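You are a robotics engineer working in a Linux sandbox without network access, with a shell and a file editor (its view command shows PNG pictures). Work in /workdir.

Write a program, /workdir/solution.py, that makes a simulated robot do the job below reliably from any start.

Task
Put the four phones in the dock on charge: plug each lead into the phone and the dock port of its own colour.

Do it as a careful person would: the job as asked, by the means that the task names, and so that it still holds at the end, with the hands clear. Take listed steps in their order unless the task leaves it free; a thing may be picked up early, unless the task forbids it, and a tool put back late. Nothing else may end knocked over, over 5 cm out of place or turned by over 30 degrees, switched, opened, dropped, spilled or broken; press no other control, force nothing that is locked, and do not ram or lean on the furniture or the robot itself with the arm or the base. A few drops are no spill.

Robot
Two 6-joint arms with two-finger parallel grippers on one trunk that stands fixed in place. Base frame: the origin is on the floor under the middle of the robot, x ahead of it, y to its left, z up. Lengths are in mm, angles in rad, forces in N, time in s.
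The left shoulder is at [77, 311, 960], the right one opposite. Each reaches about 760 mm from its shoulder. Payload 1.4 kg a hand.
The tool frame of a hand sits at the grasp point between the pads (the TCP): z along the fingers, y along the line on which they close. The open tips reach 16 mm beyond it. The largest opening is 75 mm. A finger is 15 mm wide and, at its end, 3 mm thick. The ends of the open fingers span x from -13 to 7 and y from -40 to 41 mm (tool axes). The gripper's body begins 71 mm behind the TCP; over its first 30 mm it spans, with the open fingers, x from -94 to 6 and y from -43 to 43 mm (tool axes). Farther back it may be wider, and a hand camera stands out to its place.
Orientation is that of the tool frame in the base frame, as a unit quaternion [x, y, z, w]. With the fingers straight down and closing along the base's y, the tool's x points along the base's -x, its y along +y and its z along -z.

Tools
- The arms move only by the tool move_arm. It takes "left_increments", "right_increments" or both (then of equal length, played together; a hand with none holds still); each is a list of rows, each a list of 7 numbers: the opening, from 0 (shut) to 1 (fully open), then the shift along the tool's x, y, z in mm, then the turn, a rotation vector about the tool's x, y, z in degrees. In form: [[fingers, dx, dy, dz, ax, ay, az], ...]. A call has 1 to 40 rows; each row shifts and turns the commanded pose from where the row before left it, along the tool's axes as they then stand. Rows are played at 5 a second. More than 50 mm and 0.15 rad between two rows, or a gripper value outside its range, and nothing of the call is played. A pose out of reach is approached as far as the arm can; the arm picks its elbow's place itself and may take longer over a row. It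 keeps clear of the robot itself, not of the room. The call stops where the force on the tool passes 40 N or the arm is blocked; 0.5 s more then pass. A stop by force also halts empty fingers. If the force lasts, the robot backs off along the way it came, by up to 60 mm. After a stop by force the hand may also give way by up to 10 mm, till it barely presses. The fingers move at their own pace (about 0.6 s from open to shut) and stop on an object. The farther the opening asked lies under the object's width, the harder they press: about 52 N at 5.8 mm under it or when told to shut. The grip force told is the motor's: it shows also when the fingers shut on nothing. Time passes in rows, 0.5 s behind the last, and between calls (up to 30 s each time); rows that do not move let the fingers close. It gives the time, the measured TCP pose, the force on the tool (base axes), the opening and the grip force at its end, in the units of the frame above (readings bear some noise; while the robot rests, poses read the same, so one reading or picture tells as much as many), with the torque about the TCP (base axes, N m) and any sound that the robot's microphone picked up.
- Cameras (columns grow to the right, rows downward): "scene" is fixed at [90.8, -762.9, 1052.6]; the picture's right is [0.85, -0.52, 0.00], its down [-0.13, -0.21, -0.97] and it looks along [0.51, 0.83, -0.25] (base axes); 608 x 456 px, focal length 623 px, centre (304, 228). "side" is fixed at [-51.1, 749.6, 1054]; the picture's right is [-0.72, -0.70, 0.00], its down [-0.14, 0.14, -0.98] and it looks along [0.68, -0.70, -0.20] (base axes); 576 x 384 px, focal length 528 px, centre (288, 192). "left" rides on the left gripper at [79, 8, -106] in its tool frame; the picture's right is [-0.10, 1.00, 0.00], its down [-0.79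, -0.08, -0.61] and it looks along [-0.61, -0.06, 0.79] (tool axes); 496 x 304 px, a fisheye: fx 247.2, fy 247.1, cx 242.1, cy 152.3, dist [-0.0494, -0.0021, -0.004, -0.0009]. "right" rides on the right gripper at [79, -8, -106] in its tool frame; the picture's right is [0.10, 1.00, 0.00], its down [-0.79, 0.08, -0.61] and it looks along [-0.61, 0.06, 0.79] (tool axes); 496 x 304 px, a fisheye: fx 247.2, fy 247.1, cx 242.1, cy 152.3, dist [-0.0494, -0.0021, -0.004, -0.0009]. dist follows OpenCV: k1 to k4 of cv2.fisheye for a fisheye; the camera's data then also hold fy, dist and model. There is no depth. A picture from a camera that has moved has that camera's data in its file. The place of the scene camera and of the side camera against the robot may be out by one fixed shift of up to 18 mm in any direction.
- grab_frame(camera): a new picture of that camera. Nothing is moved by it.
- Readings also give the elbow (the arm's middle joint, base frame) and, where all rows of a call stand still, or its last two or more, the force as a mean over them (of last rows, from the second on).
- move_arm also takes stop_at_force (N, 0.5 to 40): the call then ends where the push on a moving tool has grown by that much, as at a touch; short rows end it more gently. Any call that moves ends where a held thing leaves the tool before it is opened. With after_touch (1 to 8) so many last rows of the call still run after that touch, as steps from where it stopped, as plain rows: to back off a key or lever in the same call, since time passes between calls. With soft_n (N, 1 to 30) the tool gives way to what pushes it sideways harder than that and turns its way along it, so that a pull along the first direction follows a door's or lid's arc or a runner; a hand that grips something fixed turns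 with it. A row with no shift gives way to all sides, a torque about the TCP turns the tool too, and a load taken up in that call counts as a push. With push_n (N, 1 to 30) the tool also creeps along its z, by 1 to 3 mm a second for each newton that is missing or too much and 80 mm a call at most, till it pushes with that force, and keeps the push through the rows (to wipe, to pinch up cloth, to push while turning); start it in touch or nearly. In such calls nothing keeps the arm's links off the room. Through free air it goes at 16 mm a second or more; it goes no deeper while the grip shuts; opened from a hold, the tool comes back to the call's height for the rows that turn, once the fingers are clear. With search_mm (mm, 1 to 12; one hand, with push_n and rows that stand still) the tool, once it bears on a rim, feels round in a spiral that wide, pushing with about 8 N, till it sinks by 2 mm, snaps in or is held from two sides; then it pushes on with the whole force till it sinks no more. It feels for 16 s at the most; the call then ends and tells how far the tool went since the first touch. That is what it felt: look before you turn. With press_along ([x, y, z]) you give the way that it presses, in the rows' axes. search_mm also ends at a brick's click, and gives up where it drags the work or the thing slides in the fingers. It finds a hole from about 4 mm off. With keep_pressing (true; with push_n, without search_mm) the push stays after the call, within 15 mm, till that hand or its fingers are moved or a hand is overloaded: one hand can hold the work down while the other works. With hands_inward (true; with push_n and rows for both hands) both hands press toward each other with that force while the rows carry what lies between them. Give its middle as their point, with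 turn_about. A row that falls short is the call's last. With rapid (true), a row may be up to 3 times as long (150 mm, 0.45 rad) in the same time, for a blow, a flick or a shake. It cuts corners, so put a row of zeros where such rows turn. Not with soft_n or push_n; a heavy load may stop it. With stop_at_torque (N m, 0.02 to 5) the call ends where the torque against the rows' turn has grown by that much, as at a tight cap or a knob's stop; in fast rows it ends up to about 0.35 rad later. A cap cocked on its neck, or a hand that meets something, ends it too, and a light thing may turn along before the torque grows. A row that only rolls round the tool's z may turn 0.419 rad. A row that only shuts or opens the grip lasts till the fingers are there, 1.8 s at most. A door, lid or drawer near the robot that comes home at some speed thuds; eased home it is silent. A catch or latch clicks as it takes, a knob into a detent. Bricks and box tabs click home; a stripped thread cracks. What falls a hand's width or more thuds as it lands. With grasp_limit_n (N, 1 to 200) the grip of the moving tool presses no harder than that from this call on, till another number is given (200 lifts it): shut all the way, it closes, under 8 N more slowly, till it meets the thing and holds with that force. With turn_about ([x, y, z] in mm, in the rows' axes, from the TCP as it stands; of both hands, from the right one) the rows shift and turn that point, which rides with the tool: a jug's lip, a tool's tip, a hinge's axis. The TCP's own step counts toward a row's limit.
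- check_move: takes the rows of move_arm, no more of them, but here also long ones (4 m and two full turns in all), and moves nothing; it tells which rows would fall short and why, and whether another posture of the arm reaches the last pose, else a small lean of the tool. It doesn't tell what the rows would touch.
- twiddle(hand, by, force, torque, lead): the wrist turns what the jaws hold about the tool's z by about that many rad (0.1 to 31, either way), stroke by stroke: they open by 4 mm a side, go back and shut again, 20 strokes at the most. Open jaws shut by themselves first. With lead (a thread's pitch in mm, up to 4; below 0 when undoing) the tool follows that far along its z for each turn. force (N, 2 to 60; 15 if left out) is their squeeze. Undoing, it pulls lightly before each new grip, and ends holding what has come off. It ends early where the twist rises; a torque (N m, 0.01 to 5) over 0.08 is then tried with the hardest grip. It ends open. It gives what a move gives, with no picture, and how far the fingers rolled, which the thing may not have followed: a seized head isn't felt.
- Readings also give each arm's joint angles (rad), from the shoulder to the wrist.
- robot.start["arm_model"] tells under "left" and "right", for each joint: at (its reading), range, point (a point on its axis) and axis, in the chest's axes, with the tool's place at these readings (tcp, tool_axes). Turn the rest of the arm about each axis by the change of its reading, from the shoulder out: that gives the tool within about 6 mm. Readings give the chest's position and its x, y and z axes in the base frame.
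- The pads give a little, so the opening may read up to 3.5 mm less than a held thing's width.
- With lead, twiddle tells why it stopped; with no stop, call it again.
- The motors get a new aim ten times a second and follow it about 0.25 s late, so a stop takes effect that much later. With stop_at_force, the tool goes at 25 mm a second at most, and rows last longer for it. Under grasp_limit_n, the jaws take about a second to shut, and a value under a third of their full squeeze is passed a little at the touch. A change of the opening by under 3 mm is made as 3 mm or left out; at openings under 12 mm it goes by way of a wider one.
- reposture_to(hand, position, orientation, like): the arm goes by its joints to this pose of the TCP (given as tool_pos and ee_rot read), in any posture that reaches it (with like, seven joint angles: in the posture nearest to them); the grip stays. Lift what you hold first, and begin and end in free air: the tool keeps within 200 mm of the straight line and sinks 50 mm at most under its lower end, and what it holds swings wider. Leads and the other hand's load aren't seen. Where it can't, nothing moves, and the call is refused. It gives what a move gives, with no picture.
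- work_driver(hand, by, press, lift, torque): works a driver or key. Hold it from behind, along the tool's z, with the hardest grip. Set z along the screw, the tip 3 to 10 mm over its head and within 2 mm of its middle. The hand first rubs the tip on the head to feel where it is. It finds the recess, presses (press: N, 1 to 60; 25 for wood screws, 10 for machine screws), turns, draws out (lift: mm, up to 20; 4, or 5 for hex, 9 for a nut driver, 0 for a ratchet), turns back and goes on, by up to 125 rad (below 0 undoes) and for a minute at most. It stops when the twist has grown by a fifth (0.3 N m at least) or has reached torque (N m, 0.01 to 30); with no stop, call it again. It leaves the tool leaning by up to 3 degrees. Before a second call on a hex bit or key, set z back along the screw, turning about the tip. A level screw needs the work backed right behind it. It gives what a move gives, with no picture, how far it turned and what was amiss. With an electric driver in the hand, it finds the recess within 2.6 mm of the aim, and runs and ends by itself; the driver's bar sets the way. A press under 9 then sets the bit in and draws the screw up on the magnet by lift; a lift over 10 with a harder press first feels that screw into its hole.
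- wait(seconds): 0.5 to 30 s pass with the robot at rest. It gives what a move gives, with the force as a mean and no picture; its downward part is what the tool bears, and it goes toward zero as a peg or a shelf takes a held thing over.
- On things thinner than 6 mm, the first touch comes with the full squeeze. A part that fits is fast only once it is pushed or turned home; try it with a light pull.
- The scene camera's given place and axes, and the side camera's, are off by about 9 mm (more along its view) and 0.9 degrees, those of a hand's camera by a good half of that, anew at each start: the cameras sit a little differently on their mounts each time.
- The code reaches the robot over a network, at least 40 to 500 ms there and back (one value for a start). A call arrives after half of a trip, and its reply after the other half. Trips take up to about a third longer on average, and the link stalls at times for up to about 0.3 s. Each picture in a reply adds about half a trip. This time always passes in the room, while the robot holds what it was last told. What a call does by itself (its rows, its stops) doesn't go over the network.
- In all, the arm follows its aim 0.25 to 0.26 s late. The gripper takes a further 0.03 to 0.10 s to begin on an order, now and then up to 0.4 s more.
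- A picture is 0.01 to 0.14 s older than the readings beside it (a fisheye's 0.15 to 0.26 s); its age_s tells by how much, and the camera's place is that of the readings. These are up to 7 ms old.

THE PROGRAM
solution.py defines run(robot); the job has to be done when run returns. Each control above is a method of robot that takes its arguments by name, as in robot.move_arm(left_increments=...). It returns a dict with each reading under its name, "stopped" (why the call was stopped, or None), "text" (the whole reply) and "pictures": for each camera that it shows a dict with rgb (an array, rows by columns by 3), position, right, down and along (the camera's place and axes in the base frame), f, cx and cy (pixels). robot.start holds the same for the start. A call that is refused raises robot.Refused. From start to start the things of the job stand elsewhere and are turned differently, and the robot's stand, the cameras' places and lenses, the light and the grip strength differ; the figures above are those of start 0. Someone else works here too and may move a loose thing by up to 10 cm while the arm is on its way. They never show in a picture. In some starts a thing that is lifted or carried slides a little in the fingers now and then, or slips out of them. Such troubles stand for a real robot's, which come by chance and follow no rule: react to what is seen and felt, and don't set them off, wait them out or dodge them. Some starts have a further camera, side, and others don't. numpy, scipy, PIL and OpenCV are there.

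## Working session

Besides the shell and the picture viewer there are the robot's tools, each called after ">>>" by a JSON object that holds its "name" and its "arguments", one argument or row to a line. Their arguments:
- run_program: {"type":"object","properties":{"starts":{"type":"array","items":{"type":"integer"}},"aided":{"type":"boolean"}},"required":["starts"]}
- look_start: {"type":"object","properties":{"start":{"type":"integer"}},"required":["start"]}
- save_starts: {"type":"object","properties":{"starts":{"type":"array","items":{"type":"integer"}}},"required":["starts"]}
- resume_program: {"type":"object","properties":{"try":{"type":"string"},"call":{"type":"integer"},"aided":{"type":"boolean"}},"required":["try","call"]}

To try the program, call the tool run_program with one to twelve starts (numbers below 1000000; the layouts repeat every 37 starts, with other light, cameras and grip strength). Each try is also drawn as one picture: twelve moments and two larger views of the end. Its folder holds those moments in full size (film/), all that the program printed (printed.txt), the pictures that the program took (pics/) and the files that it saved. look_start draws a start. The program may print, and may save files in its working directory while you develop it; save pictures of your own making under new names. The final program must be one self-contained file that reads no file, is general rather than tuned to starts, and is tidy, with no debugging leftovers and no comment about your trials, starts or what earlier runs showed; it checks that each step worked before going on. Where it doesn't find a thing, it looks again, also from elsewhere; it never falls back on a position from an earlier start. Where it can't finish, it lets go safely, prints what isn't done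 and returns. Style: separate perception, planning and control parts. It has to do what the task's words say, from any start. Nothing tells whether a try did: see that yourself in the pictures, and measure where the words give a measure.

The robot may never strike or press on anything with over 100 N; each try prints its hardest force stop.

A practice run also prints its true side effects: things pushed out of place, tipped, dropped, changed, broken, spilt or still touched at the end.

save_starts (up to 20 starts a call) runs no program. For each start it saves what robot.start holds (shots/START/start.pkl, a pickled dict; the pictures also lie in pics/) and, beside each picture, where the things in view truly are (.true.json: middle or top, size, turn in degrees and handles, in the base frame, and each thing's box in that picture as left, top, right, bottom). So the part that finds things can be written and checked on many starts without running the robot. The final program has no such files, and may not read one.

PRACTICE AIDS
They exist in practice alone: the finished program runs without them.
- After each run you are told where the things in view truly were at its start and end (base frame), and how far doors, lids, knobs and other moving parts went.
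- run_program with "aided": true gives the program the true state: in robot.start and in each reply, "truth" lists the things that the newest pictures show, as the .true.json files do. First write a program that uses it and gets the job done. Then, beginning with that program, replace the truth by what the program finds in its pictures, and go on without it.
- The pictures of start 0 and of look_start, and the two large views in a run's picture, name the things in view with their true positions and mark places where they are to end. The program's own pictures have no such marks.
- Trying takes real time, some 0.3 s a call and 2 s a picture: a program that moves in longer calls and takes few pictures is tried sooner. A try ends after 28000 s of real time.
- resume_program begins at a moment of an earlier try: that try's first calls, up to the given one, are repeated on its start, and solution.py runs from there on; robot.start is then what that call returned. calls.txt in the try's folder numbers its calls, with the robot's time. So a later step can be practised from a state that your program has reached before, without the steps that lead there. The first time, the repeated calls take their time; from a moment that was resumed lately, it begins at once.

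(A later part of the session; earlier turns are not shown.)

View /workdir/v/a.png

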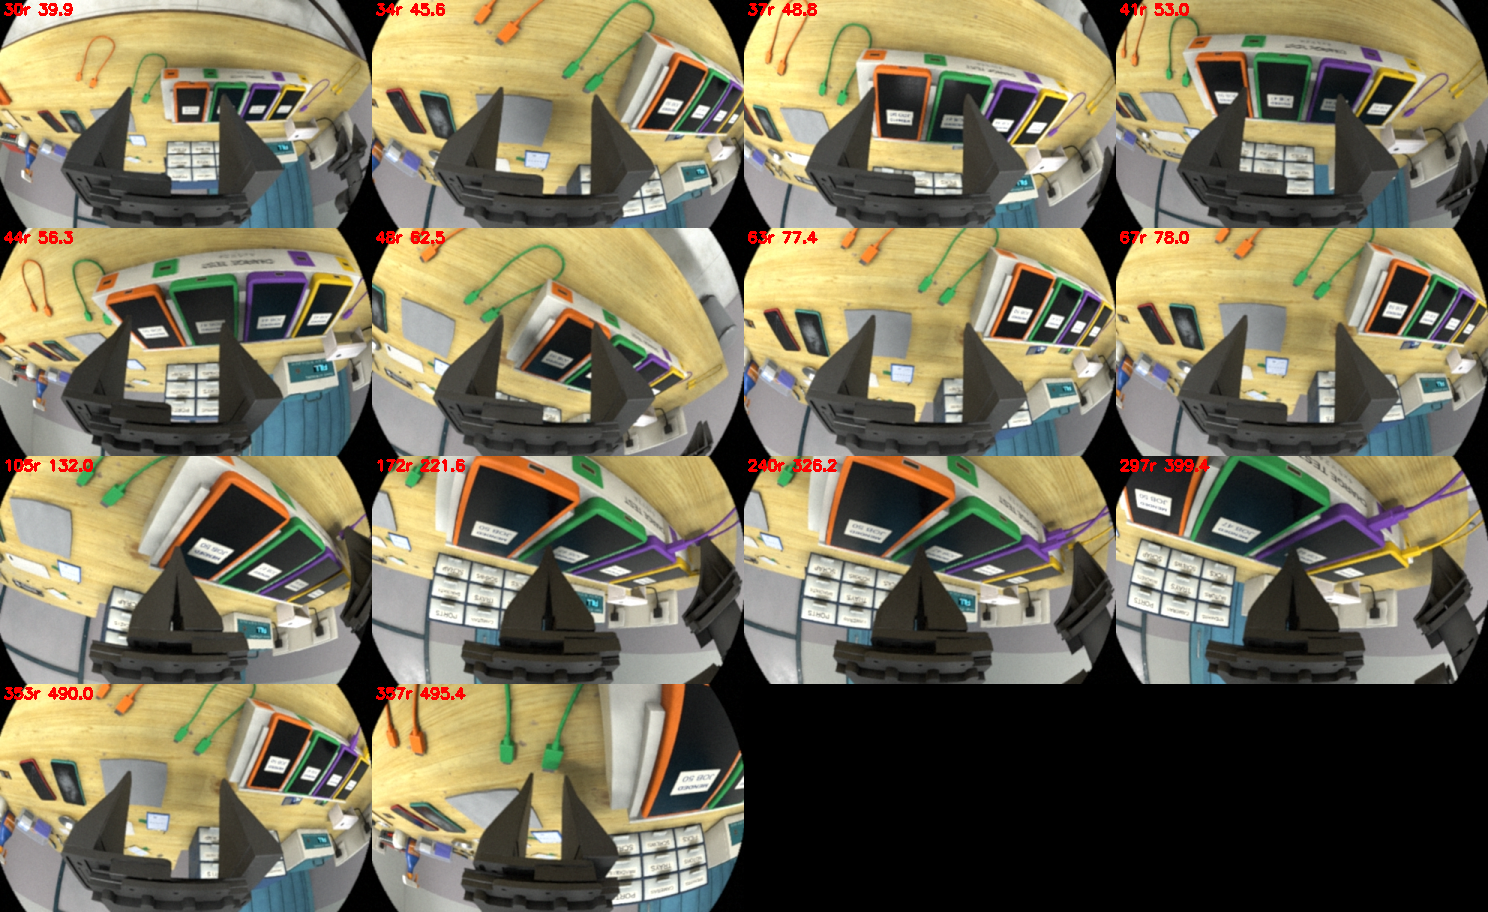

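View /workdir/v/b.png

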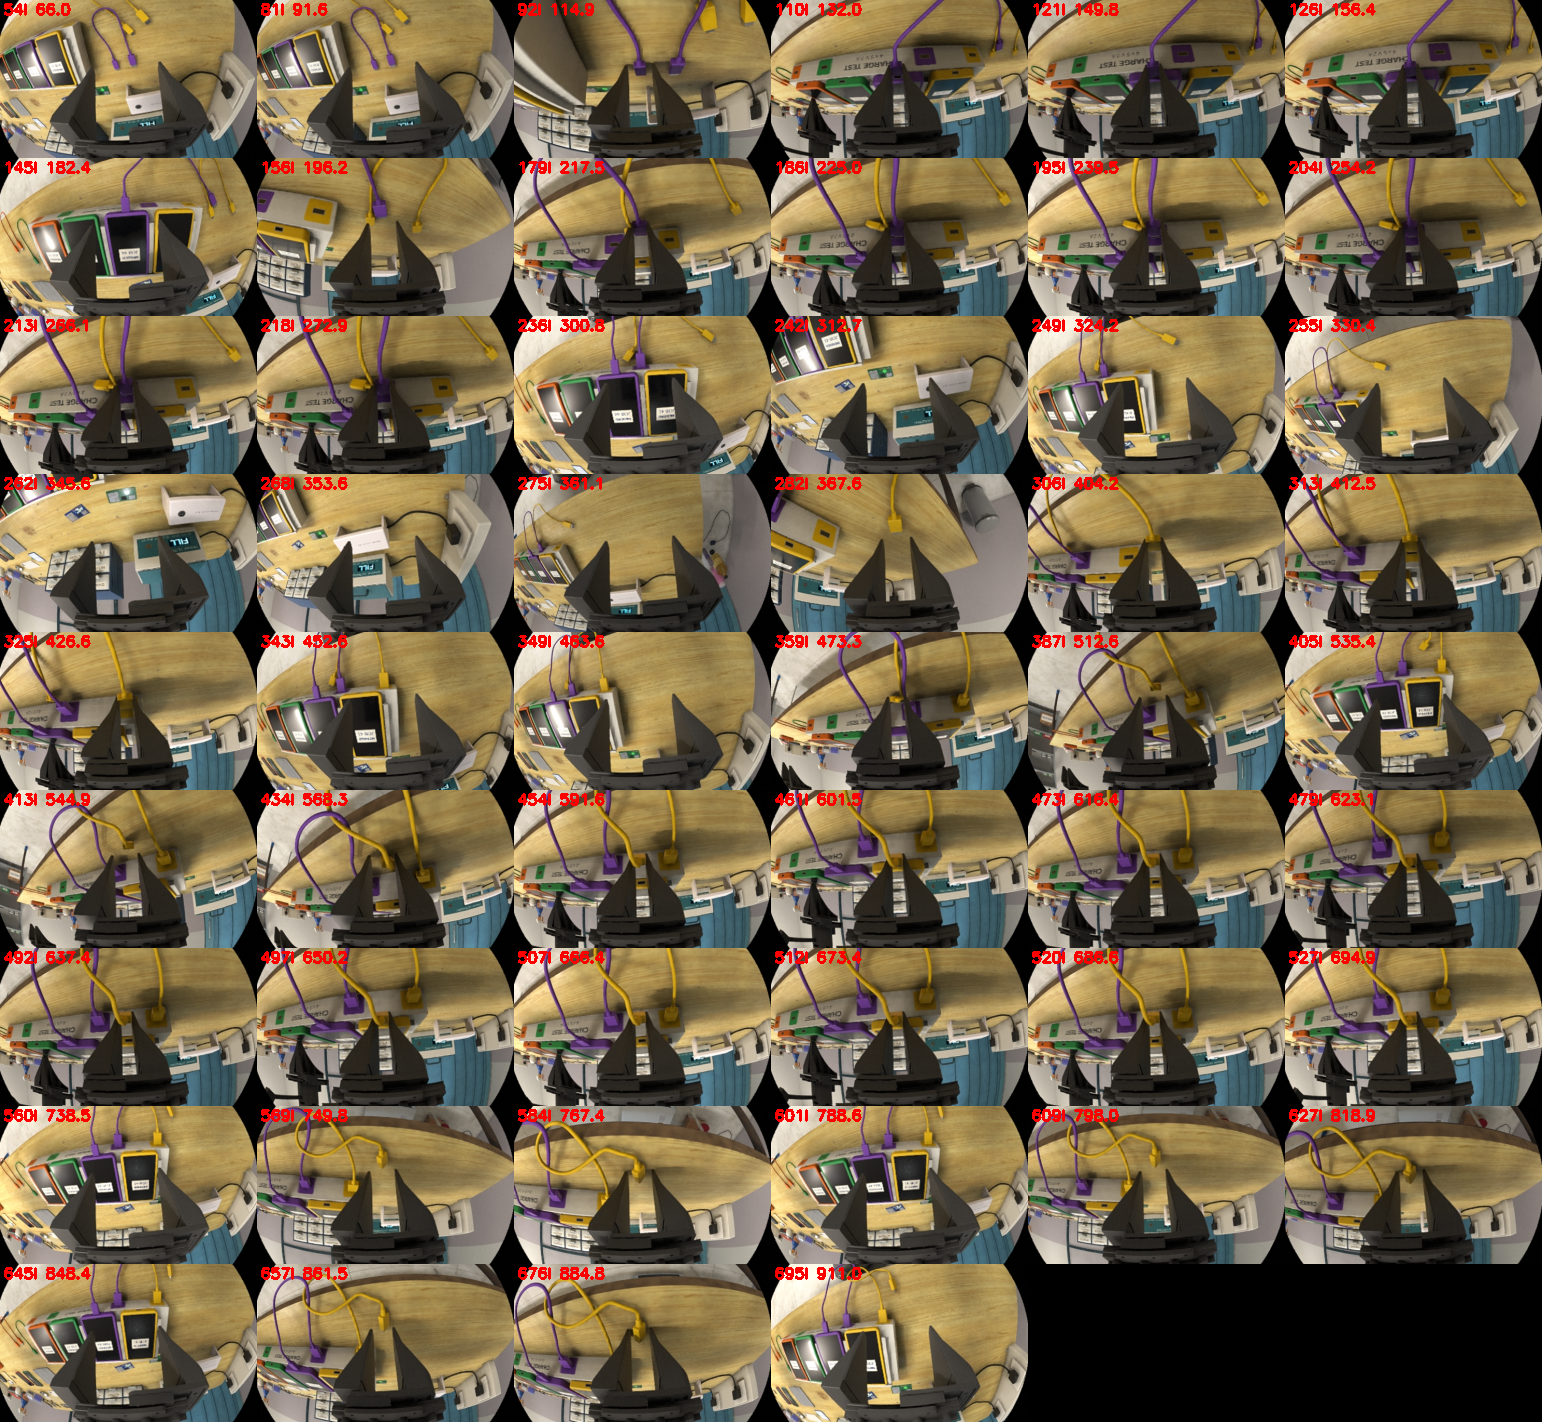

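```bash
cd /workdir; grep -v "^       \|check" runs/062_start39/out.txt | sed -n 1,60p | cut -c1-220; python3 - <<'E'
import pickle
st=pickle.load(open('/workdir/shots/0/start.pkl','rb'))
for j in st['arm_model']['left']['joints'] if 'joints' in st['arm_model']['left'] else st['arm_model']['left']: print(j)
E
cat src/c_model.py
```

```text
     look 11 left [-35.  91. 161.   1.  -3.   3.] [  2.7  -8.9 -12.7  -2.7   1.6  -1. ] (294, 0.9)
20 located left [434.5 -34.9 719.1   6.1   0.1   0.2   0.4   2.1   0.8  -0.1] [2.5 1.4 4.3]
     look 31 right [ -36. -116.  141.    1.   -8.    1.] [  5.7 -15.7   8.7  -0.8  -2.7  -0.8] (300, 0.88)
40 located right [457.3 -40.  711.6   5.3  -0.2   0.4   0.6  -3.9  -0.5  -1.9] [4.7 0.5 3.8]
frozen job042 at call 42
   45 plugs yellow [('slim', array([ 73., 280.,   3., -16.]), 0.81, 286), ('wide', array([ 91., 326.,   4., -13.]), 0.79, 295)]
   45 lies over yellow wide
   50 plan lift wide  [-62. 351.   0.  76. -18.  -0.] 16.0 [-49. 470.   0.  76. -18.  -0.]
     look 52 left [-63. 350.  29.  76. -18.   0.] [0. 0. 0. 0. 0. 0.] None
   58 touch [-63.7 350.9   1.4  71.1 -18.1   0.3] aim [-63.4 350.8] [ 0.4 -1.2  7.8]
59 pinched 0.4
   68 touch [-49.6 470.4  -0.1  75.9 -18.3   0.7] aim [-49.4 469.9] [ 0.  -1.4  7.8]
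70 put down [-49.4 469.9   0.   76.5 -18.   -0. ]
   75 plugs purple [('slim', array([175., 236.,   4., -29.]), 0.74, 344), ('wide', array([196., 272.,   4., -31.]), 0.89, 353)]
75 under dock [-69.3 142.1]
frozen job077 at call 77
   80 plugs orange [('slim', array([ 105., -332.,    4.,  -39.]), 0.82, 305), ('wide', array([ 133., -301.,    4.,  -40.]), 0.81, 317)]
   83 plugs green [('wide', array([  31., -252.,    4.,   -8.]), 0.85, 268)]
   86 plugs green []
   89 plugs green []
89 under dock [-63.2   0.8]
99 room 0
== connect 1 t 92
frozen job099 at call 99
99 takers llllrrrr
frozen job099 at call 99
   102 plugs purple [('slim', array([174., 236.,   4., -30.]), 0.76, 342), ('wide', array([195., 272.,   4., -30.]), 0.86, 351)]
   103 grip [158. 245.   0. -30. -30.  -0.] 27.0
     look 105 left [157. 245.  27. -29. -30.  -0.] [0. 0. 0. 0. 0. 0.] None
   105 plugs purple [('slim', array([175., 234.,   3., -32.]), 0.75, 169), ('wide', array([195., 272.,   3., -30.]), 0.81, 172)]
   112 touch [156.3 245.2   0.4 -31.7 -30.2   0.2] aim [156.3 245.7] [ 2.3 -0.6  5.4]
     look 113 left [156. 245.   0. -32. -30.   0.] [0. 0. 0. 0. 0. 0.] None
114 picked slim w 11.9 [-0.4 -1.1  0.2] (0.85, 0.85)
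   115 carry [array([172., 235.,  22.]), array([172., 250.,  22.]), array([-51., 250.,  22.]), array([-51.,  41.,  22.]), array([-21.,  41.,  22.]), array([-21.,  41.,  33.])]
123 hold [  66.4 -165.2   48.3   -0.1   -9.2   -0.3] [-3.  -0.4 27.7]
   124 in hand [0.1 0.1 0. ] (array([-32.,  41.,  28.]), 0, 91)
   135 lined up [-1.8 -0.3  0.4  0.  -0.   0.1] (255, 0.92) [ 0.1 -1.4  3.1] (array([-20.,  41.,  51.]), 0, 91)
   145 pushed True [-1.4 -0.5  5.1] (array([-12.,  41.,  51.]), 0, 91)
157 seated slim purple -0.2 (1.0, 1.0) {'wide': (array([-23., 227.,   4.]), 51, 90), 'slim': (array([-12.,  41.,  51.]), 0, 91)}
frozen job157 at call 157
   160 plugs purple [('wide', array([-17., 239.,   4.,  52.]), 0.93, 294)]
   161 grip [-30. 221.   0.  52. -30.   0.] 30.0
   163 plugs purple [('wide', array([-15., 239.,   4.,  51.]), 0.93, 175)]
   169 touch [-29.4 220.4   1.1  50.5 -30.1  -0. ] aim [-30.2 219.8] [-2.5  0.4  8.8]
171 picked wide w 14.8 [ 0.6 -1.  -0.1] (0.91, 0.94)
   172 carry [array([-18., 239.,  22.]), array([-23., 123.,  22.]), array([-23., 123.,  22.])]
179 hold [ 66.4 -84.1  48.   -0.1  -9.1  -0.5] [-2.5 -0.6 27.3]
   180 in hand [-0.1 -0.3  0. ] (array([-33., 125.,  21.]), 0, 90)
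   191 lined up [-2.5  0.6 -0.4 -0.1  0.2  0.2] (154, 0.91) [ 1.  -0.1  0. ] (array([-24.,  82.,  21.]), -1, 90)
   208 pushed True [-2.5  2.2  2.7] (array([-14.,  82.,  22.]), -1, 90)
220 seated wide purple 0.4 (1.0, 1.0) {'wide': (array([-14.,  82.,  22.]), 0, 90), 'slim': (array([-13.,  41.,  51.]), 0, 90)}
== connect 0 t 213
frozen job220 at call 220
frozen job220 at call 220
   223 plugs yellow [('slim', array([ 85., 408.,   3.,  -3.]), 0.63, 312), ('wide', array([ 99., 444.,   3., -19.]), 0.69, 332)]
   224 grip [ 66. 409.   0.  -3. -30.   0.] 27.0
     look 226 left [ 64. 409.  31.  -3. -30.   1.] [0. 0. 0. 0. 0. 0.] None
   226 plugs yellow [('slim', array([ 88., 409.,   1., -10.]), 0.6, 175), ('wide', array([102., 448.,   2., -15.]), 0.66, 187)]
   234 touch [ 66.6 412.7  -0.9  -9.8 -30.   -0.2] aim [ 66.5 412.8] [-2.8 -0.6  6.8]
     look 235 left [ 67. 413.  -1. -10. -30.  -0.] [0. 0. 0. 0. 0. 0.] None
at
range
point
axis
slides
tcp
tool_axes
# ======================================================================================
# Models of an arm and of the dock
# ======================================================================================

class Chain:
    """An arm's kinematics as its motors read them: joint angles to hand pose in the base frame."""

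    JOINTS = [0, 1, 3, 4, 5, 6]
    STIFFNESS = np.array([280.0, 300.0, 300.0, 15.0, 11.0, 10.0]) * 1000  # N mm / rad

    def __init__(self, start, side):
        model = start["arm_model"][side]
        chest = np.array(start["chest position"])
        self.rest = np.array(model["at"])[self.JOINTS]
        self.limits = np.array(model["range"])[self.JOINTS]
        self.points = np.array(model["point"])[self.JOINTS] + chest
        self.axes = unit(np.array(model["axis"])[self.JOINTS])
        self.hand = frame(rotation_of(model["tool_axes"]), model["tcp"] + chest) @ frame(origin=TIP_CORNER)

    def forward(self, angles):
        """The hand pose and its Jacobian."""
        pose, points, axes = np.eye(4), [], []
        for point, axis, angle in zip(self.points, self.axes, angles - self.rest):
            points.append(carry(pose, point))
            axes.append(pose[:3, :3] @ axis)
            turn = cv2.Rodrigues(axis * angle)[0]
            pose = pose @ frame(turn, point - turn @ point)
        pose = pose @ self.hand
        return pose, np.c_[np.cross(axes, pose[:3, 3] - points), axes].T

    def inverse(self, target, angles, offsets=0.0):
        """The joint angles for a hand pose, found from angles near them, and by how much they miss it."""
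        lever = np.repeat([1.0, 200.0], 3)
        for _ in range(30):
            pose, jacobian = self.forward(angles + offsets)
            turn = cv2.Rodrigues(target[:3, :3] @ pose[:3, :3].T)[0].ravel()
            miss = np.r_[target[:3, 3] - pose[:3, 3], turn] * lever
            if np.linalg.norm(miss) < 0.003:
                break
            jacobian *= lever[:, None]
            step = np.linalg.solve(jacobian.T @ jacobian + 4 * np.eye(6), jacobian.T @ miss)
            angles = np.clip(angles + step * min(1.0, 0.4 / np.abs(step).max()), *self.limits.T)
        return angles, np.linalg.norm(miss)


class Calibration:
    """Where the hand truly is against the dock, given the joint readings: a Kalman filter.

    Its state is the dock's place and yaw in the base frame, the offsets of the joints, the
    offset of the hand, and a passing offset of the hand that fades as the arm moves on.
    """

    DOCK, JOINTS, HAND, PASSING = slice(0, 4), slice(4, 10), slice(10, 16), slice(16, 22)
    PASSING_SPREAD = np.repeat([1.5, 0.6], 3)

    def __init__(self, chain, dock):
        self.chain = chain
        self.state = np.r_[dock[:3, 3], heading(dock), np.zeros(18)]
        spread = np.r_[30, 30, 10, 8, 1.5, 1.5, 1.5, 4, 4, 4, 3, 3, 3, 1, 1, 1, self.PASSING_SPREAD]
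        self.covariance = np.diag(spread ** 2.0)

    @property
    def dock(self):
        return level(*self.state[self.DOCK])

    def hand(self, angles, state=None):
        state = self.state if state is None else state
        arm = self.chain.forward(angles + np.radians(state[self.JOINTS]))[0]
        return invert(level(*state[self.DOCK])) @ arm @ twist(state[self.HAND] + state[self.PASSING])

    def angles(self, hand, near):
        """The readings at which the hand has this pose, and by how much they miss it."""
        target = self.dock @ hand @ invert(twist(self.state[self.HAND] + self.state[self.PASSING]))
        return self.chain.inverse(target, near, np.radians(self.state[self.JOINTS]))

    def slopes(self, angles):
        back = invert(self.hand(angles))
        return np.stack([untwist(back @ self.hand(angles, self.state + 0.01 * step)) / 0.01
                         for step in np.eye(len(self.state))], axis=1)

    def doubt(self, angles):
        """The covariance of the hand's pose, in its own axes."""
        slopes = self.slopes(angles)
        return slopes @ self.covariance @ slopes.T

    def travel(self, distance):
        fading = np.ones(len(self.state))
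        fading[self.PASSING] = np.exp(-distance / 200)
        self.state *= fading
        self.covariance *= np.outer(fading, fading)
        self.covariance[self.PASSING, self.PASSING] += np.diag((1 - fading[self.PASSING] ** 2) * self.PASSING_SPREAD ** 2)

    def loosen(self, play):
        """Allow for the hand to have given way by about this much, unseen by the motors."""
        self.covariance[self.PASSING, self.PASSING] += np.diag(np.repeat([play, play / 3], 3) ** 2)

    def loosen_dock(self, play):
        """Allow for the dock to have slid by about this much."""
        self.covariance[self.DOCK, self.DOCK] += np.diag([play, play, 0, play / 3]) ** 2

    def absorb(self, angles, hand, information):
        """Take in a measured pose of the hand, with the information in it (in the hand's axes)."""
        before = self.state.copy()
        for _ in range(2):
            slopes = self.slopes(angles)
            surprise = untwist(invert(self.hand(angles)) @ hand) + slopes @ (self.state - before)
            shared = self.covariance @ slopes.T
            gain = shared @ np.linalg.solve(np.eye(6) + information @ slopes @ shared, information)
            self.state = before + gain @ surprise
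        self.covariance -= gain @ shared.T
        self.covariance = (self.covariance + self.covariance.T) / 2


class Dock:
    """What both arms know of the dock: its slots' colours, the ports that may hold a plug, and
    those whose plug has been pressed home."""

    def __init__(self):
        self.paints = None
        self.occupied, self.latched = set(), set()
        self.snaps, self.popped = 0, False

    def hear(self, reply):
        """A plug snaps when it goes home and pops when it is pulled out."""
        words = re.findall("[a-z]+", reply["text"])
        self.snaps += "snap" in words
        if "pop" in words:
            self.latched.clear()
            self.popped = True

    def plug_boxes(self, cord=10, but=None):
        """The room that the plugged plugs take, with so much of their cords."""
        boxes = []
        for slot, shape in self.occupied - {but}:
            port, half = port_pose(slot, shape)[:3, 3], np.array([0, shape.width, shape.height]) / 2
            boxes.append((port - half - (shape.length + cord) * X_AXIS, port + half))
        return boxes

    def boxes(self):
        return DOCK_BOXES + self.plug_boxes()
```

```bash
cd /workdir; cat src/b_perception.py; python3 - <<'E'
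import pickle
st=pickle.load(open('/workdir/shots/0/start.pkl','rb'))
print(st['arm_model']['left']['range'])
E
```

```text
# ======================================================================================
# Perception
# ======================================================================================

# Spans of (log(R/G), log(B/G)) from glare to shade: the four colours, then grey, wood and other things around.
HUE_SPANS = np.array([[[0.17, -0.92], [0.2, -2.1]], [[0.22, 0.5], [0.55, 0.95]], [[-0.58, -0.36], [-1.2, -0.58]],
                      [[0.48, -0.52], [0.72, -1.25]], [[0, 0], [0.17, -0.56]], [[-0.15, -0.5], [0, -0.6]],
                      [[-0.55, 0.08], [-0.4, 0.6]], [[0.55, 0], [1.5, 0]]], np.float32)
HUES = HUE_SPANS.mean(axis=1)
DARK = -1

# Points on the edges of a model, with the way out of its paint, the way along the edge and the
# index of the paint's colour (or DARK).
Outline = namedtuple("Outline", "points outward along paint")
Fit = namedtuple("Fit", "values pose information inliers share snugness")


def join(outlines):
    return Outline(*(np.concatenate(parts) for parts in zip(*outlines)))


def select(outline, keep):
    return Outline(*(part[keep] for part in outline))


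def edge(start, end, places, outward, paint):
    start, end = np.asarray(start, float), np.asarray(end, float)
    count = len(places)
    return Outline(start + np.outer(places, end - start), np.tile(outward, (count, 1)).astype(float),
                   np.tile(unit(end - start), (count, 1)), np.full(count, paint))


def rectangle(middle, half_u, half_v, counts, paint, hole=False):
    """The outline of a painted rectangle, or of a rectangular hole in paint."""
    sides = []
    for across, along, count in ((half_v, half_u, counts[0]), (half_u, half_v, counts[1])):
        places = np.linspace(0.14, 0.86, count) if count > 1 else [0.5]
        for side in (across, -across):
            sides.append(edge(middle + side - along, middle + side + along, places,
                              unit(-side if hole else side), paint))
    return join(sides)


def dock_outline(paints, eye, plug_boxes):
    """The coloured squares on the dock's front, the ports and the screens, as far as seen from eye."""
    front, top = [], []
    for slot, paint in enumerate(paints):
        port, phone_port = port_pose(slot, WIDE)[:3, 3], port_pose(slot, SLIM)[:3, 3]
        front += [rectangle(port - 0.8 * Z_AXIS, 15 * Y_AXIS, 14.65 * Z_AXIS, (8, 8), paint),
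                  rectangle(port, 7.05 * Y_AXIS, 3.25 * Z_AXIS, (5, 1), paint, hole=True),
                  rectangle(phone_port, 5.5 * Y_AXIS, 2.2 * Z_AXIS, (4, 2), paint, hole=True)]
        screen = np.array([69.8, phone_port[1], DOCK_TOP])
        top.append(rectangle(screen, 63.7 * X_AXIS, 30.5 * Y_AXIS, (14, 6), paint, hole=True))
    outline = join([select(face, unit(eye - face.points) @ normal > 0.14)
                    for face, normal in ((join(front), -X_AXIS), (join(top), Z_AXIS))])
    return select(outline, in_sight(outline.points, eye, plug_boxes))


def fingertip_outline(opening):
    """The fingertips as the hand's own camera sees them, in the hand frame."""
    parts = []
    for side in (1, -1):
        corners = np.array([[0, 5.6, -16], [0, 2.75, 0], [0, 0, 0], [-11, 0, -0.2], [-23, 0, -13.6]])
        corners[:, 1] = side * (corners[:, 1] + opening / 2)
        places = (np.linspace(0.05, 0.88, 8), (0.35, 0.5, 0.65), np.linspace(0.25, 0.9, 4), np.linspace(0.15, 0.95, 6))
        outwards = (side * Y_AXIS, Z_AXIS, -side * Y_AXIS, -side * Y_AXIS)
        parts += [edge(a, b, p, o, DARK) for a, b, p, o in zip(corners, corners[1:], places, outwards)]
    return join(parts)


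def plug_outline(shape, paint, eye):
    """The silhouette of a plug's body from eye, less what its cord hides.

    The plug frame has its origin where the metal tip leaves the body, and x along the tip.
    """
    half = np.array([shape.length, shape.width, shape.height]) / 2 - PLUG_ROUNDING
    middle = np.array([-shape.length / 2, 0, 0])
    parts = []
    for axis, count in enumerate((7, 9, 4)):
        along = np.eye(3)[axis]
        for signs in itertools.product((1, -1), repeat=2):
            corner = np.insert(np.array(signs, float), axis, 0.0)
            centre = middle + corner * half
            normal = unit(np.cross(along, eye - centre))
            normal *= np.sign(normal @ corner)
            if np.all(normal * corner >= 0):
                rim, reach = centre + PLUG_ROUNDING * normal, along * (half[axis] - 0.8)
                parts.append(edge(rim - reach, rim + reach, np.linspace(0, 1, count), normal, paint))
    outline = join(parts)
    cord = np.outer(-shape.length - np.arange(0, 22, 2.0), X_AXIS) - eye
    sights = unit(outline.points - eye)
    misses = np.linalg.norm(np.cross(sights[:, None], cord[None]), axis=2)
    return select(outline, (misses > np.interp(np.arange(11), (0, 5), (4.2, 3.3))).all(axis=1))


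class Picture:
    """A picture of a hand camera, with its lens and a map of how like each colour it is."""

    def __init__(self, data):
        self.rgb = data["rgb"].astype(np.float32)
        self.focal = np.array([data["f"], data.get("fy", data["f"])])
        self.centre = np.array([data["cx"], data["cy"]])
        self.lens = np.r_[np.array(data["dist"])[::-1], 1.0]
        self.read_pose = frame(rotation_of([data["right"], data["down"], data["along"]]), data["position"])
        smooth = cv2.GaussianBlur(self.rgb, (0, 0), 0.7) + 3
        self.hue = np.log(smooth[..., [0, 2]] / smooth[..., 1:2])
        offset, span = self.hue[:, :, None] - HUE_SPANS[:, 0], HUE_SPANS[:, 1] - HUE_SPANS[:, 0]
        offset -= np.clip((offset * span).sum(axis=-1) / (span ** 2).sum(axis=-1), 0, 1)[..., None] * span
        distance = (offset ** 2).sum(axis=-1) / (2 * 0.14 ** 2)
        weight = np.exp(distance.min(axis=-1, keepdims=True) - distance)
        self.brightness = smooth.max(axis=-1)
        lit = (cv2.GaussianBlur(self.brightness, (0, 0), 1.5) > 12).astype(np.float32)
        self.visible = cv2.erode(lit, np.ones((7, 7), np.uint8), borderValue=0)
        self.likeness = (weight / weight.sum(axis=-1, keepdims=True))[..., :4] * lit[..., None]

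    def project(self, points):
        radius = np.hypot(points[..., 0], points[..., 1]) + 1e-9
        angle = np.arctan2(radius, points[..., 2])
        bent = np.where(angle < 1.45, angle * np.polyval(self.lens, angle ** 2), 9.0)
        return points[..., :2] * (bent / radius)[..., None] * self.focal + self.centre

    @staticmethod
    def sample(image, pixels):
        flat = pixels.reshape(-1, 2).astype(np.float32)
        grid = np.vstack([flat, np.zeros((-len(flat) % 512, 2), np.float32)]).reshape(-1, 512, 2)
        values = cv2.remap(image, grid, None, cv2.INTER_LINEAR).reshape(-1, *image.shape[2:])
        return values[:len(flat)].reshape(pixels.shape[:-1] + image.shape[2:])

    def hide(self, points):
        """Take what a body with these corners covers out of the visible part."""
        hull = cv2.convexHull(np.rint(self.project(points)).astype(np.int32))
        cv2.fillConvexPoly(self.visible, hull, 0.0)
        cv2.polylines(self.visible, [hull], True, 0.0, 3)

    def hide_fingers(self, hand_in_camera, opening):
        for side in (1, -1):
            rings = [[[x, side * (opening / 2 + y), z] for x, y in ((0, 0), (0, thick), (far, 0), (far / 2, thick))]
                     for z, far, thick in FINGER_SECTIONS]
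            for low, high in zip(rings, rings[1:]):
                self.hide(carry(hand_in_camera, low + high))


def find_edges(picture, pose, outline, reach, masked, on_bench):
    """Search across each point of an outline for its edge, up to reach pixels either way.

    Returns the places found, the directions of search and which of them can be trusted.
    """
    pixels = picture.project(carry(pose, outline.points))
    along = unit(picture.project(carry(pose, outline.points + outline.along)) - pixels)
    across = np.c_[along[:, 1], -along[:, 0]]
    scale = ((picture.project(carry(pose, outline.points + outline.outward)) - pixels) * across).sum(axis=1)
    across *= np.sign(scale)[:, None]
    steps = np.arange(-reach - 3, reach + 3.01, 0.5)
    line = pixels[:, None] + steps[:, None] * across[:, None]
    rgb = sum(picture.sample(picture.rgb, line + 0.8 * k * along[:, None]) for k in (-1, 0, 1)) / 3
    change = 2 * gaussian_filter1d(rgb, 1.2, axis=1, order=1)
    contrast = np.linalg.norm(change - 0.6 * change.mean(axis=2, keepdims=True), axis=2)
    inner, outer = slice(2, -10), slice(10, -2)
    if DARK in outline.paint:
        light = rgb.max(axis=2)
        fitting = 1.0 * (light[:, outer] > 1.4 * light[:, inner]) * (light[:, inner] < 110)
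    else:
        likeness = np.take_along_axis(picture.sample(picture.likeness, line), outline.paint[:, None, None], 2)[..., 0]
        colour = np.linalg.norm(rgb - rgb.mean(axis=2, keepdims=True), axis=2) * likeness
        fitting = np.where((likeness[:, inner] > 0.3) & (colour[:, outer] < 0.6 * colour[:, inner]), 1.0, 0.25 * (reach <= 2))
        if on_bench:
            hue = picture.sample(picture.hue, line)
            gain = ((hue[:, inner] - hue[:, outer]) * unit(HUES[outline.paint, None] - hue[:, outer])).sum(axis=2)
            plain = picture.sample(picture.likeness, line)[:, outer].sum(axis=2) < 0.3
            fitting = np.maximum(fitting, plain * np.clip((gain - 0.06) / 0.25, 0, 1))
    fitting *= (contrast[:, 6:-6] >= contrast[:, 5:-7]) & (contrast[:, 6:-6] > contrast[:, 7:-5])
    score = fitting * contrast[:, 6:-6] * np.exp(-0.5 * (steps[6:-6] / (0.8 * reach)) ** 2)
    rows, best = np.arange(len(pixels)), score.argmax(axis=1) + 6
    before, peak, after = contrast[rows, best - 1], contrast[rows, best], contrast[rows, best + 1]
    offset = steps[best] + 0.25 * np.clip((before - after) / np.minimum(before - 2 * peak + after, -1e-6), -2, 2)
    seen = np.abs(scale) > 0.25
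    if masked:
        seen &= picture.sample(picture.visible, pixels) > 0.99
    return pixels + offset[:, None] * across, across, seen & (score.max(axis=1) > 1.2), seen


def fit_outline(picture, outline, place, spread, start=None, reaches=(3, 2, 1.5), masked=True):
    """Fit a model's edges to a picture.

    place(values) is the model's pose in the camera, and the values are expected to be zero
    within spread. outline is an Outline, or a function of the camera's place in the model.
    """
    spread = np.asarray(spread, float)
    values = np.zeros(len(spread)) if start is None else np.array(start, float)
    for reach in reaches:
        pose = place(values)
        edges = outline(invert(pose)[:3, 3]) if callable(outline) else outline
        found, across, good, seen = find_edges(picture, pose, edges, reach, masked, callable(outline))
        points, found, across = edges.points[good], found[good], across[good]
        noise = max(0.4, reach / 4)

        def misfit(trial):
            return ((picture.project(carry(place(trial), points)) - found) * across).sum(axis=1) / noise

        for _ in range(4):
            error = misfit(values)
            slopes = np.stack([(misfit(values + 0.01 * step) - error) / 0.01 for step in np.eye(len(values))], axis=1)
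            weighted = slopes.T / (1 + error ** 2)
            information = weighted @ slopes / 2
            values -= np.linalg.solve(information + np.diag(spread ** -2), weighted @ error / 2 + values / spread ** 2)
    errors, count = np.abs(misfit(values)) * noise, max(1, seen.sum())
    inliers = int((errors < 0.7).sum())
    return Fit(values, place(values), information, inliers, inliers / count, np.exp(-2 * errors ** 2).sum() / count)


def find_camera_mount(pictures, given_mount):
    """Where the camera truly sits on the hand, from pictures of the wide open fingers."""
    outline = fingertip_outline(FULL_OPENING)
    lateral = np.arange(-15, 15.1, 1.5)
    shifts = np.array(list(itertools.product(lateral, lateral, np.arange(-27, 27.1, 3))))
    to_camera = invert(given_mount)
    rim = carry(to_camera, outline.points)[None] - shifts[:, None]
    outward = 1.3 * outline.outward @ to_camera[:3, :3].T
    lens = pictures[0]
    inside, outside = lens.project(rim - outward), lens.project(rim + outward)
    score = 0
    for picture in pictures:
        light = np.log(picture.brightness + 10)
        score = score + np.clip(picture.sample(light, outside) - picture.sample(light, inside), -0.3, 0.7).sum(axis=1)
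    start = np.r_[shifts[score.argmax()], 0, 0, 0]
    fits = [fit_outline(picture, outline, lambda v: invert(given_mount @ twist(v)), [8, 8, 15, 0.4, 0.4, 0.4],
                        start, masked=False) for picture in pictures]
    best = max(fit.share for fit in fits)
    good = [fit.values for fit in fits if fit.share > 0.8 * best]
    return given_mount @ twist(np.median(good, axis=0)) if best > 0.8 else None


def dock_marks():
    """Points that show the colour of a slot (positive weight) or must not: x, y, z, slot, weight."""
    marks = []
    for slot, (port_y, phone_y) in enumerate(zip(DOCK_PORTS_Y, PHONE_PORTS_Y)):
        marks += [(0, port_y + y, DOCK_PORT_Z + z, slot, 1.0) for y in (-10, 10) for z in (-9, 8)]
        marks += [(0, port_y + y, DOCK_PORT_Z + z, slot, -0.7) for y, z in ((-24, 0), (24, 0), (0, -23))]
        marks += [(0, phone_y + y, PHONE_PORT_Z + 1, slot, 1.0) for y in (-26, -14, 14, 26)]
        marks += [(x, phone_y + y, DOCK_TOP - 1, slot, 0.7) for x in (20, 55, 90, 125) for y in (-33.5, 33.5)]
        marks += [(x, phone_y + y, DOCK_TOP, slot, -0.7) for x in (22, 110) for y in (-16, 16)]
    return np.array(marks, float)


def score_dock_poses(picture, poses, blur):
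    """For each pose of the dock in the camera, how well each slot shows each colour."""
    marks = dock_marks()
    points = np.einsum("kij,nj->kni", poses[:, :3, :3], marks[:, :3]) + poses[:, None, :3, 3]
    shown = picture.sample(cv2.GaussianBlur(picture.likeness, (0, 0), blur), picture.project(points))
    return (shown * marks[:, 4, None].astype(np.float32)).reshape(len(poses), 4, -1, 4).sum(axis=2)


def search_dock(picture, camera):
    """Search the bench for the dock. Returns its pose in camera's frame of reference and the
    colours of its slots from left to right, or None."""
    orders = np.array(list(itertools.permutations(range(4))))
    to_camera = invert(camera)
    best, spans = np.array([470.0, 0.0, BENCH_HEIGHT, 0.0]), ((220, 7), (330, 7), (0, 1), (24, 6))
    for blur in (3.0, 1.5, 0.8):
        grid = best + np.array(list(itertools.product(*(np.arange(-s, s + 0.1, step) for s, step in spans))))
        turns = Rotation.from_rotvec(np.outer(grid[:, 3], Z_AXIS), degrees=True).as_matrix()
        poses = np.tile(np.eye(4), (len(grid), 1, 1))
        poses[:, :3, :3], poses[:, :3, 3] = turns, grid[:, :3]
        shown = np.concatenate([score_dock_poses(picture, to_camera @ part, blur)
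                                for part in np.array_split(poses, 1 + len(poses) // 4000)])
        totals = shown[:, np.arange(4), orders].sum(axis=2)
        index, order = np.unravel_index(totals.argmax(), totals.shape)
        best, spans = grid[index], ((18, 3), (18, 3), (18, 6), (6, 1.5))
    if totals.max() < 14 or np.sort(shown[index, np.arange(4), orders[order]])[1] < 1.5:
        return None
    return level(*best), tuple(orders[order])


def fit_dock(picture, hand, mount, doubt, paints, plug_boxes):
    """Fit the dock's edges; the values are the correction of the expected hand pose, whose
    covariance is doubt."""
    outline = dock_outline(paints, (hand @ mount)[:3, 3], plug_boxes)
    if len(outline.points) < 30:
        return None
    spread = 2 * np.sqrt(np.diag(doubt)) + 0.3

    def place(values):
        return invert(hand @ twist(values) @ mount)

    fit = fit_outline(picture, outline, place, spread)
    start, scatter = np.zeros(6), np.linalg.cholesky(doubt + 1e-4 * np.eye(6))
    if fit.share < 0.75:
        random = np.random.default_rng(0)
        for size, blur in ((1.3, 3.0), (0.5, 1.5), (0.2, 0.8)):
            trials = start + size * random.normal(size=(1500, 6)) @ scatter.T
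            shown = score_dock_poses(picture, np.array([place(trial) for trial in trials]), blur)
            start = trials[shown[:, np.arange(4), paints].sum(axis=1).argmax()]
        fit = max(fit, fit_outline(picture, outline, place, spread, start, (5, 3, 2, 1.5)), key=lambda f: f.inliers)
    return fit if fit.share > 0.58 and fit.inliers > 35 else None


def fit_plug(picture, camera, shape, paint, pose, spread, reaches=(3, 2, 1.5), with_front=True):
    """Fit a plug's silhouette near an expected pose. Returns the fit and the pose found."""
    centre = frame(origin=(-shape.length / 2, 0, 0))

    def outline(eye):
        edges = plug_outline(shape, paint, eye)
        return select(edges, with_front | (edges.points[:, 0] < -3))

    fit = fit_outline(picture, outline, lambda v: invert(camera) @ pose @ centre @ twist(v) @ invert(centre),
                      spread, reaches=reaches)
    return fit, camera @ fit.pose


class BenchMap:
    """A picture's colours laid out on the bench at the height of a lying plug, 1 mm a cell.

    What the fingers or the given boxes hide is left out.
    """

    def __init__(self, picture, camera, boxes, middle, radius):
        self.corner = np.asarray(middle[:2], float) - radius
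        x, y = np.meshgrid(*(self.corner[:, None] + np.arange(2 * radius + 1)))
        cells, eye = np.dstack([x, y, np.full_like(x, 4.5)]), camera[:3, 3]
        pixels = picture.project(carry(invert(camera), cells))
        seen = (picture.sample(picture.visible, pixels) > 0.99) & (np.hypot(x - eye[0], y - eye[1]) < 2.2 * eye[2])
        self.seen = (seen & in_sight(cells, eye, boxes)).astype(np.float32)
        self.likeness = picture.sample(picture.likeness, pixels) * self.seen[..., None]
        self.hue = picture.sample(picture.hue, pixels)

    def at(self, points):
        return Picture.sample(self.likeness, np.asarray(points)[..., :2] - self.corner)

    def share_seen(self, points):
        return Picture.sample(self.seen, np.asarray(points)[..., :2] - self.corner).mean()

    def is_bare(self, paint, place):
        """Whether the bench shows about a place, but no plug of this colour."""
        disc = [place[:2] + (x, y) for x in range(-12, 13, 2) for y in range(-12, 13, 2) if np.hypot(x, y) <= 12]
        seen = self.share_seen(disc)
        return seen > 0.5 and self.at(disc)[:, paint].mean() < 0.25 * seen

    def plug_candidates(self, paint, count):
        """The most plug-like places of a colour: the body's middle and its yaw."""
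        x, y = np.meshgrid(*[np.arange(-24, 25.0)] * 2)
        yaws = np.arange(-180, 180, 7.5)
        image = np.ascontiguousarray(self.likeness[..., paint])
        scores = []
        for yaw in np.radians(yaws):
            along, across = x * np.cos(yaw) + y * np.sin(yaw), y * np.cos(yaw) - x * np.sin(yaw)
            body = (np.abs(along) < 11) & (np.abs(across) < 5.5)
            neck = (np.abs(along + 18) < 4) & (np.abs(across) < 2)
            shoulders = (np.abs(along + 19) < 3) & (np.abs(np.abs(across) - 6) < 1.5)
            ahead = (np.abs(along - 19.5) < 2.5) & (np.abs(across) < 7)
            sides = []
            for side in (1, -1):
                flank = (np.abs(along) < 12) & (np.abs(across - 11.5 * side) < 2)
                parts = (1, body), (0.4, neck), (-0.3, shoulders), (-0.7, flank), (-0.5, ahead)
                kernel = sum(weight * part / part.sum() for weight, part in parts).astype(np.float32)
                sides.append(cv2.filter2D(image, -1, kernel, borderType=cv2.BORDER_CONSTANT))
            # The lead's other plug may lie against one side.
            scores.append(0.7 * np.maximum(*sides) + 0.3 * np.minimum(*sides))
        score = np.max(scores, axis=0)
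        peaks = np.argwhere((score == maximum_filter(score, 15)) & (score > 0.55))
        peaks = sorted(peaks, key=lambda peak: -score[tuple(peak)])[:count]
        return [(self.corner + (column, row), yaws[np.argmax([s[row, column] for s in scores])]) for row, column in peaks]

    def follow_cord(self, paint, plug, shape):
        """Poses along the cord from a plug's rear, 5 mm apart, each with x towards the plug."""
        bends = np.array([0, -5, 5, -10, 10, -18, 18, -28, 28])
        point, yaw, sites = carry(plug, [-shape.length - 8, 0, 0])[:2], heading(plug), []
        for _ in range(36):
            ways = -np.c_[np.cos(np.radians(yaw + bends)), np.sin(np.radians(yaw + bends))]
            shown = np.sqrt(self.at(point + ways[:, None] * np.arange(3, 16, 2)[:, None])[..., paint]).mean(axis=1)
            best = np.argmax(shown - 0.002 * np.abs(bends))
            point, yaw = point + 5 * ways[best], yaw + bends[best]
            sites.append(level(*point, 0, yaw))
        return sites

    def cord_near(self, paint, site):
        """The pose of the cord next to an expected one, or None."""
        trials = [site @ level(0, y, 0, yaw) for y in np.arange(-16, 16.1, 1) for yaw in np.arange(-30, 31, 5)]
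        strips = np.array([[[x, y, 0] for x in range(-12, 13, 2)] for y in (0, -1, 1, -6, 6)])
        scores = [self.at(carry(trial, strips))[..., paint].mean(axis=1) @ (0.4, 0.3, 0.3, -0.5, -0.5) for trial in trials]
        return trials[np.argmax(scores)] if max(scores) > 0.25 else None

    def lies_over(self, plug, paint):
        """Whether the cord just behind a plug lies over a cord of this colour: that then shows on
        both sides of it, but nowhere runs across unbroken."""
        places = np.arange(-9, 9.1)
        spans = np.array([carry(site @ level(x, 0, 0, yaw), np.outer(places, X_AXIS))[:, :2] - self.corner
                          for site in self.follow_cord(plug.paint, plug.pose, plug.shape)[:16]
                          for x in range(-2, 3) for yaw in range(30, 151, 10)])
        spans = spans[Picture.sample(self.seen, spans).min(axis=1) > 0.99]
        if len(spans) < 200:
            return False
        tint, ends = Picture.sample(self.hue, spans) @ unit(HUES[paint] - HUES[plug.paint]), np.abs(places) >= 5
        tint -= np.median(tint[:, ends])
        return tint[:, ends].min(axis=1).max() > 0.15 and tint.min(axis=1).max() < 0


# A plug seen lying on the bench: how well it fitted, from how far, and the map that it was found on.
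Lying = namedtuple("Lying", "shape paint pose quality distance bench")


def middle_of(plug):
    return carry(plug.pose, -plug.shape.length / 2 * X_AXIS)


def coincide(plug, other):
    """Whether two sightings are of the same body."""
    return np.linalg.norm((middle_of(plug) - middle_of(other))[:2]) < 12


def best_reading(sightings, worth):
    """The sightings, one of each shape at the most, that are worth most together."""
    pairs = [pair for pair in itertools.combinations(sightings, 2) if pair[0].shape is not pair[1].shape and not coincide(*pair)]
    return list(max([(), *zip(sightings), *pairs], key=lambda plugs: sum(map(worth, plugs))))


def find_plugs(picture, camera, bench, paint, shapes):
    """The plugs of one lead that a picture shows lying on the bench."""
    found = []
    for place, yaw in bench.plug_candidates(paint, 4):
        for shape in shapes:
            pose = level(*place, shape.height / 2, yaw) @ level(shape.length / 2, 0, 0)
            fit, pose = fit_plug(picture, camera, shape, paint, pose, [8, 8, 1.5, 2, 2, 15], (5, 3, 2, 1.5))
            rim = carry(pose, [[x, y, 0] for x in (-shape.length - 3, 2) for y in (-3, 3)])
            neck = bench.at(carry(pose, [[-shape.length - 4, 0, 0]]))[0, paint]
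            tip = picture.sample(picture.likeness, picture.project(carry(fit.pose, [[3.5, 0, shape.height / 2]])))[0, paint]
            if fit.share > 0.5 and fit.inliers >= 10 and bench.share_seen(rim) > 0.7 and neck > 0.3:
                quality = fit.snugness - abs(fit.values[2]) / 20 - 0.4 * tip
                found.append(Lying(shape, paint, pose, quality, apart(camera, pose), bench))
    return best_reading(found, lambda plug: plug.quality - 0.37)


def merge_sightings(old, new, bench):
    """Of two sightings of one body the newer is kept, unless it is from much farther away. An
    old one is also dropped where a new map shows the bench bare."""
    old = [plug for plug in old if not bench.is_bare(plug.paint, middle_of(plug))
           and not any(coincide(plug, other) and other.distance < plug.distance + 40 for other in new)]
    return old + [plug for plug in new if not any(coincide(plug, other) for other in old)]


def refine_plug(picture, camera, shape, paint, pose):
    """The pose of a plug that lies at a known height near an expected one, or None."""
    fits = [fit_plug(picture, camera, shape, paint, pose @ level(x, y, 0), [4, 4, 0.3, 1, 1, 4], (5, 3, 2, 1.5))
            for x, y in ((0, 0), (-7, 0), (7, 0), (0, 5), (0, -5), (-7, 5), (-7, -5))]
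    fit, pose = max(fits, key=lambda entry: entry[0].inliers)
    return pose if fit.share > 0.45 and fit.inliers >= 10 else None


def paint_shown(picture, camera, shape, paint, pose):
    """How much of its colour shows on the rear half of a plug that is expected to have this pose."""
    rear = [[x - shape.length, y, shape.height / 2] for x in (1.5, 5, 9) for y in (-3.5, 0, 3.5)]
    return picture.sample(picture.likeness, picture.project(carry(invert(camera) @ pose, rear)))[:, paint].mean()


def find_held_plug(picture, mount, shape, paint, held):
    """The pose of a plug between the pads (in the hand frame), or None if it does not show.

    It was taken as held, but may have slid or tipped since. That shows in three edges: its tint
    begins at the bottom of its rear and ends at the front of its top, and the light changes
    between these two faces.
    """
    eye = carry(invert(held), mount[:3, 3])
    pivot = frame(origin=(13 - shape.length, 0, 0))
    across = unit(np.cross(Y_AXIS, eye - pivot[:3, 3]))
    offsets = np.arange(-9, 9.01, 0.1)
    tint, top = picture.hue @ unit(HUES[paint]).astype(np.float32), shape.height / 2 - 0.3
    corners = np.array([[0.3 - shape.length, 0, -top], [0.3 - shape.length, 0, top], [-1.4, 0, top]])

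    def step_in(image, corner, shares):
        line = corner + np.outer(shares, shape.width * Y_AXIS)
        pixels = picture.project(carry(invert(mount) @ held, line + offsets[:, None, None] * across))
        return 10 * gaussian_filter1d(picture.sample(image, pixels).mean(axis=1), 4, order=1)

    flanks, middle = np.array([-0.38, -0.32, -0.26, 0.26, 0.32, 0.38]), np.linspace(-0.33, 0.33, 9)
    steps = (np.minimum(step_in(tint, corners[0], flanks), 0.3),
             np.minimum(np.abs(step_in(np.log(picture.brightness + 5), corners[1], flanks)), 0.25),
             -2 * step_in(tint, corners[2], middle))
    best = (0, None, None)
    for pitch in np.arange(-30, 30.1, 0.5):
        tipped = pivot @ twist([0, 0, 0, 0, pitch, 0]) @ invert(pivot)
        bottom, rear, front = (np.interp(offsets + moved, offsets, step) for moved, step in zip((carry(tipped, corners) - corners) @ across, steps))
        likely = 0.3 * np.exp(-(pitch / 5) ** 2 - (offsets / 1.5) ** 2) - (pitch / 50) ** 2
        score = (bottom + rear + front + likely) * (front > 0.2)
        if score.max() > best[0]:
            best = score.max(), pitch, offsets[score.argmax()] + (carry(tipped, corners[2]) - corners[2]) @ across
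    if best[1] is None:
        return None
    tipped = pivot @ twist([0, 0, 0, 0, best[1] * np.clip(abs(best[1]) / 3 - 1, 0, 1), 0]) @ invert(pivot)
    return held @ shifted(tipped, (best[2] - (carry(tipped, corners[2]) - corners[2]) @ across) * across)


def find_seated_plug(picture, camera, shape, paint, port):
    """How far a plug stands out of its port, or None if it does not show there.

    Its front is left out of the fit, since the port around it has the same colour. Its cord may turn it a little.
    """
    fits = [fit_plug(picture, camera, shape, paint, port @ level(-out, 0, 0, yaw), [4, 0.4, 0.3, 0.4, 1, 0.7], with_front=False)
            for yaw in (0, 3, -3, 6, -6) for out in (0, shape.tip / 2, shape.tip)]
    fit, pose = max(fits, key=lambda entry: entry[0].inliers)
    if fit.share < 0.45 or fit.inliers < 9 or paint_shown(picture, camera, shape, paint, pose) < 0.5:
        return None
    return port[0, 3] - pose[0, 3]


[[-2.58309, 3.01942], [-1.53589, 2.05949], [0.0, 0.0], [0.03491, 3.05433], [-1.53589, 1.53589], [0.03491, 3.10669], [-2.05949, 2.05949]]
```

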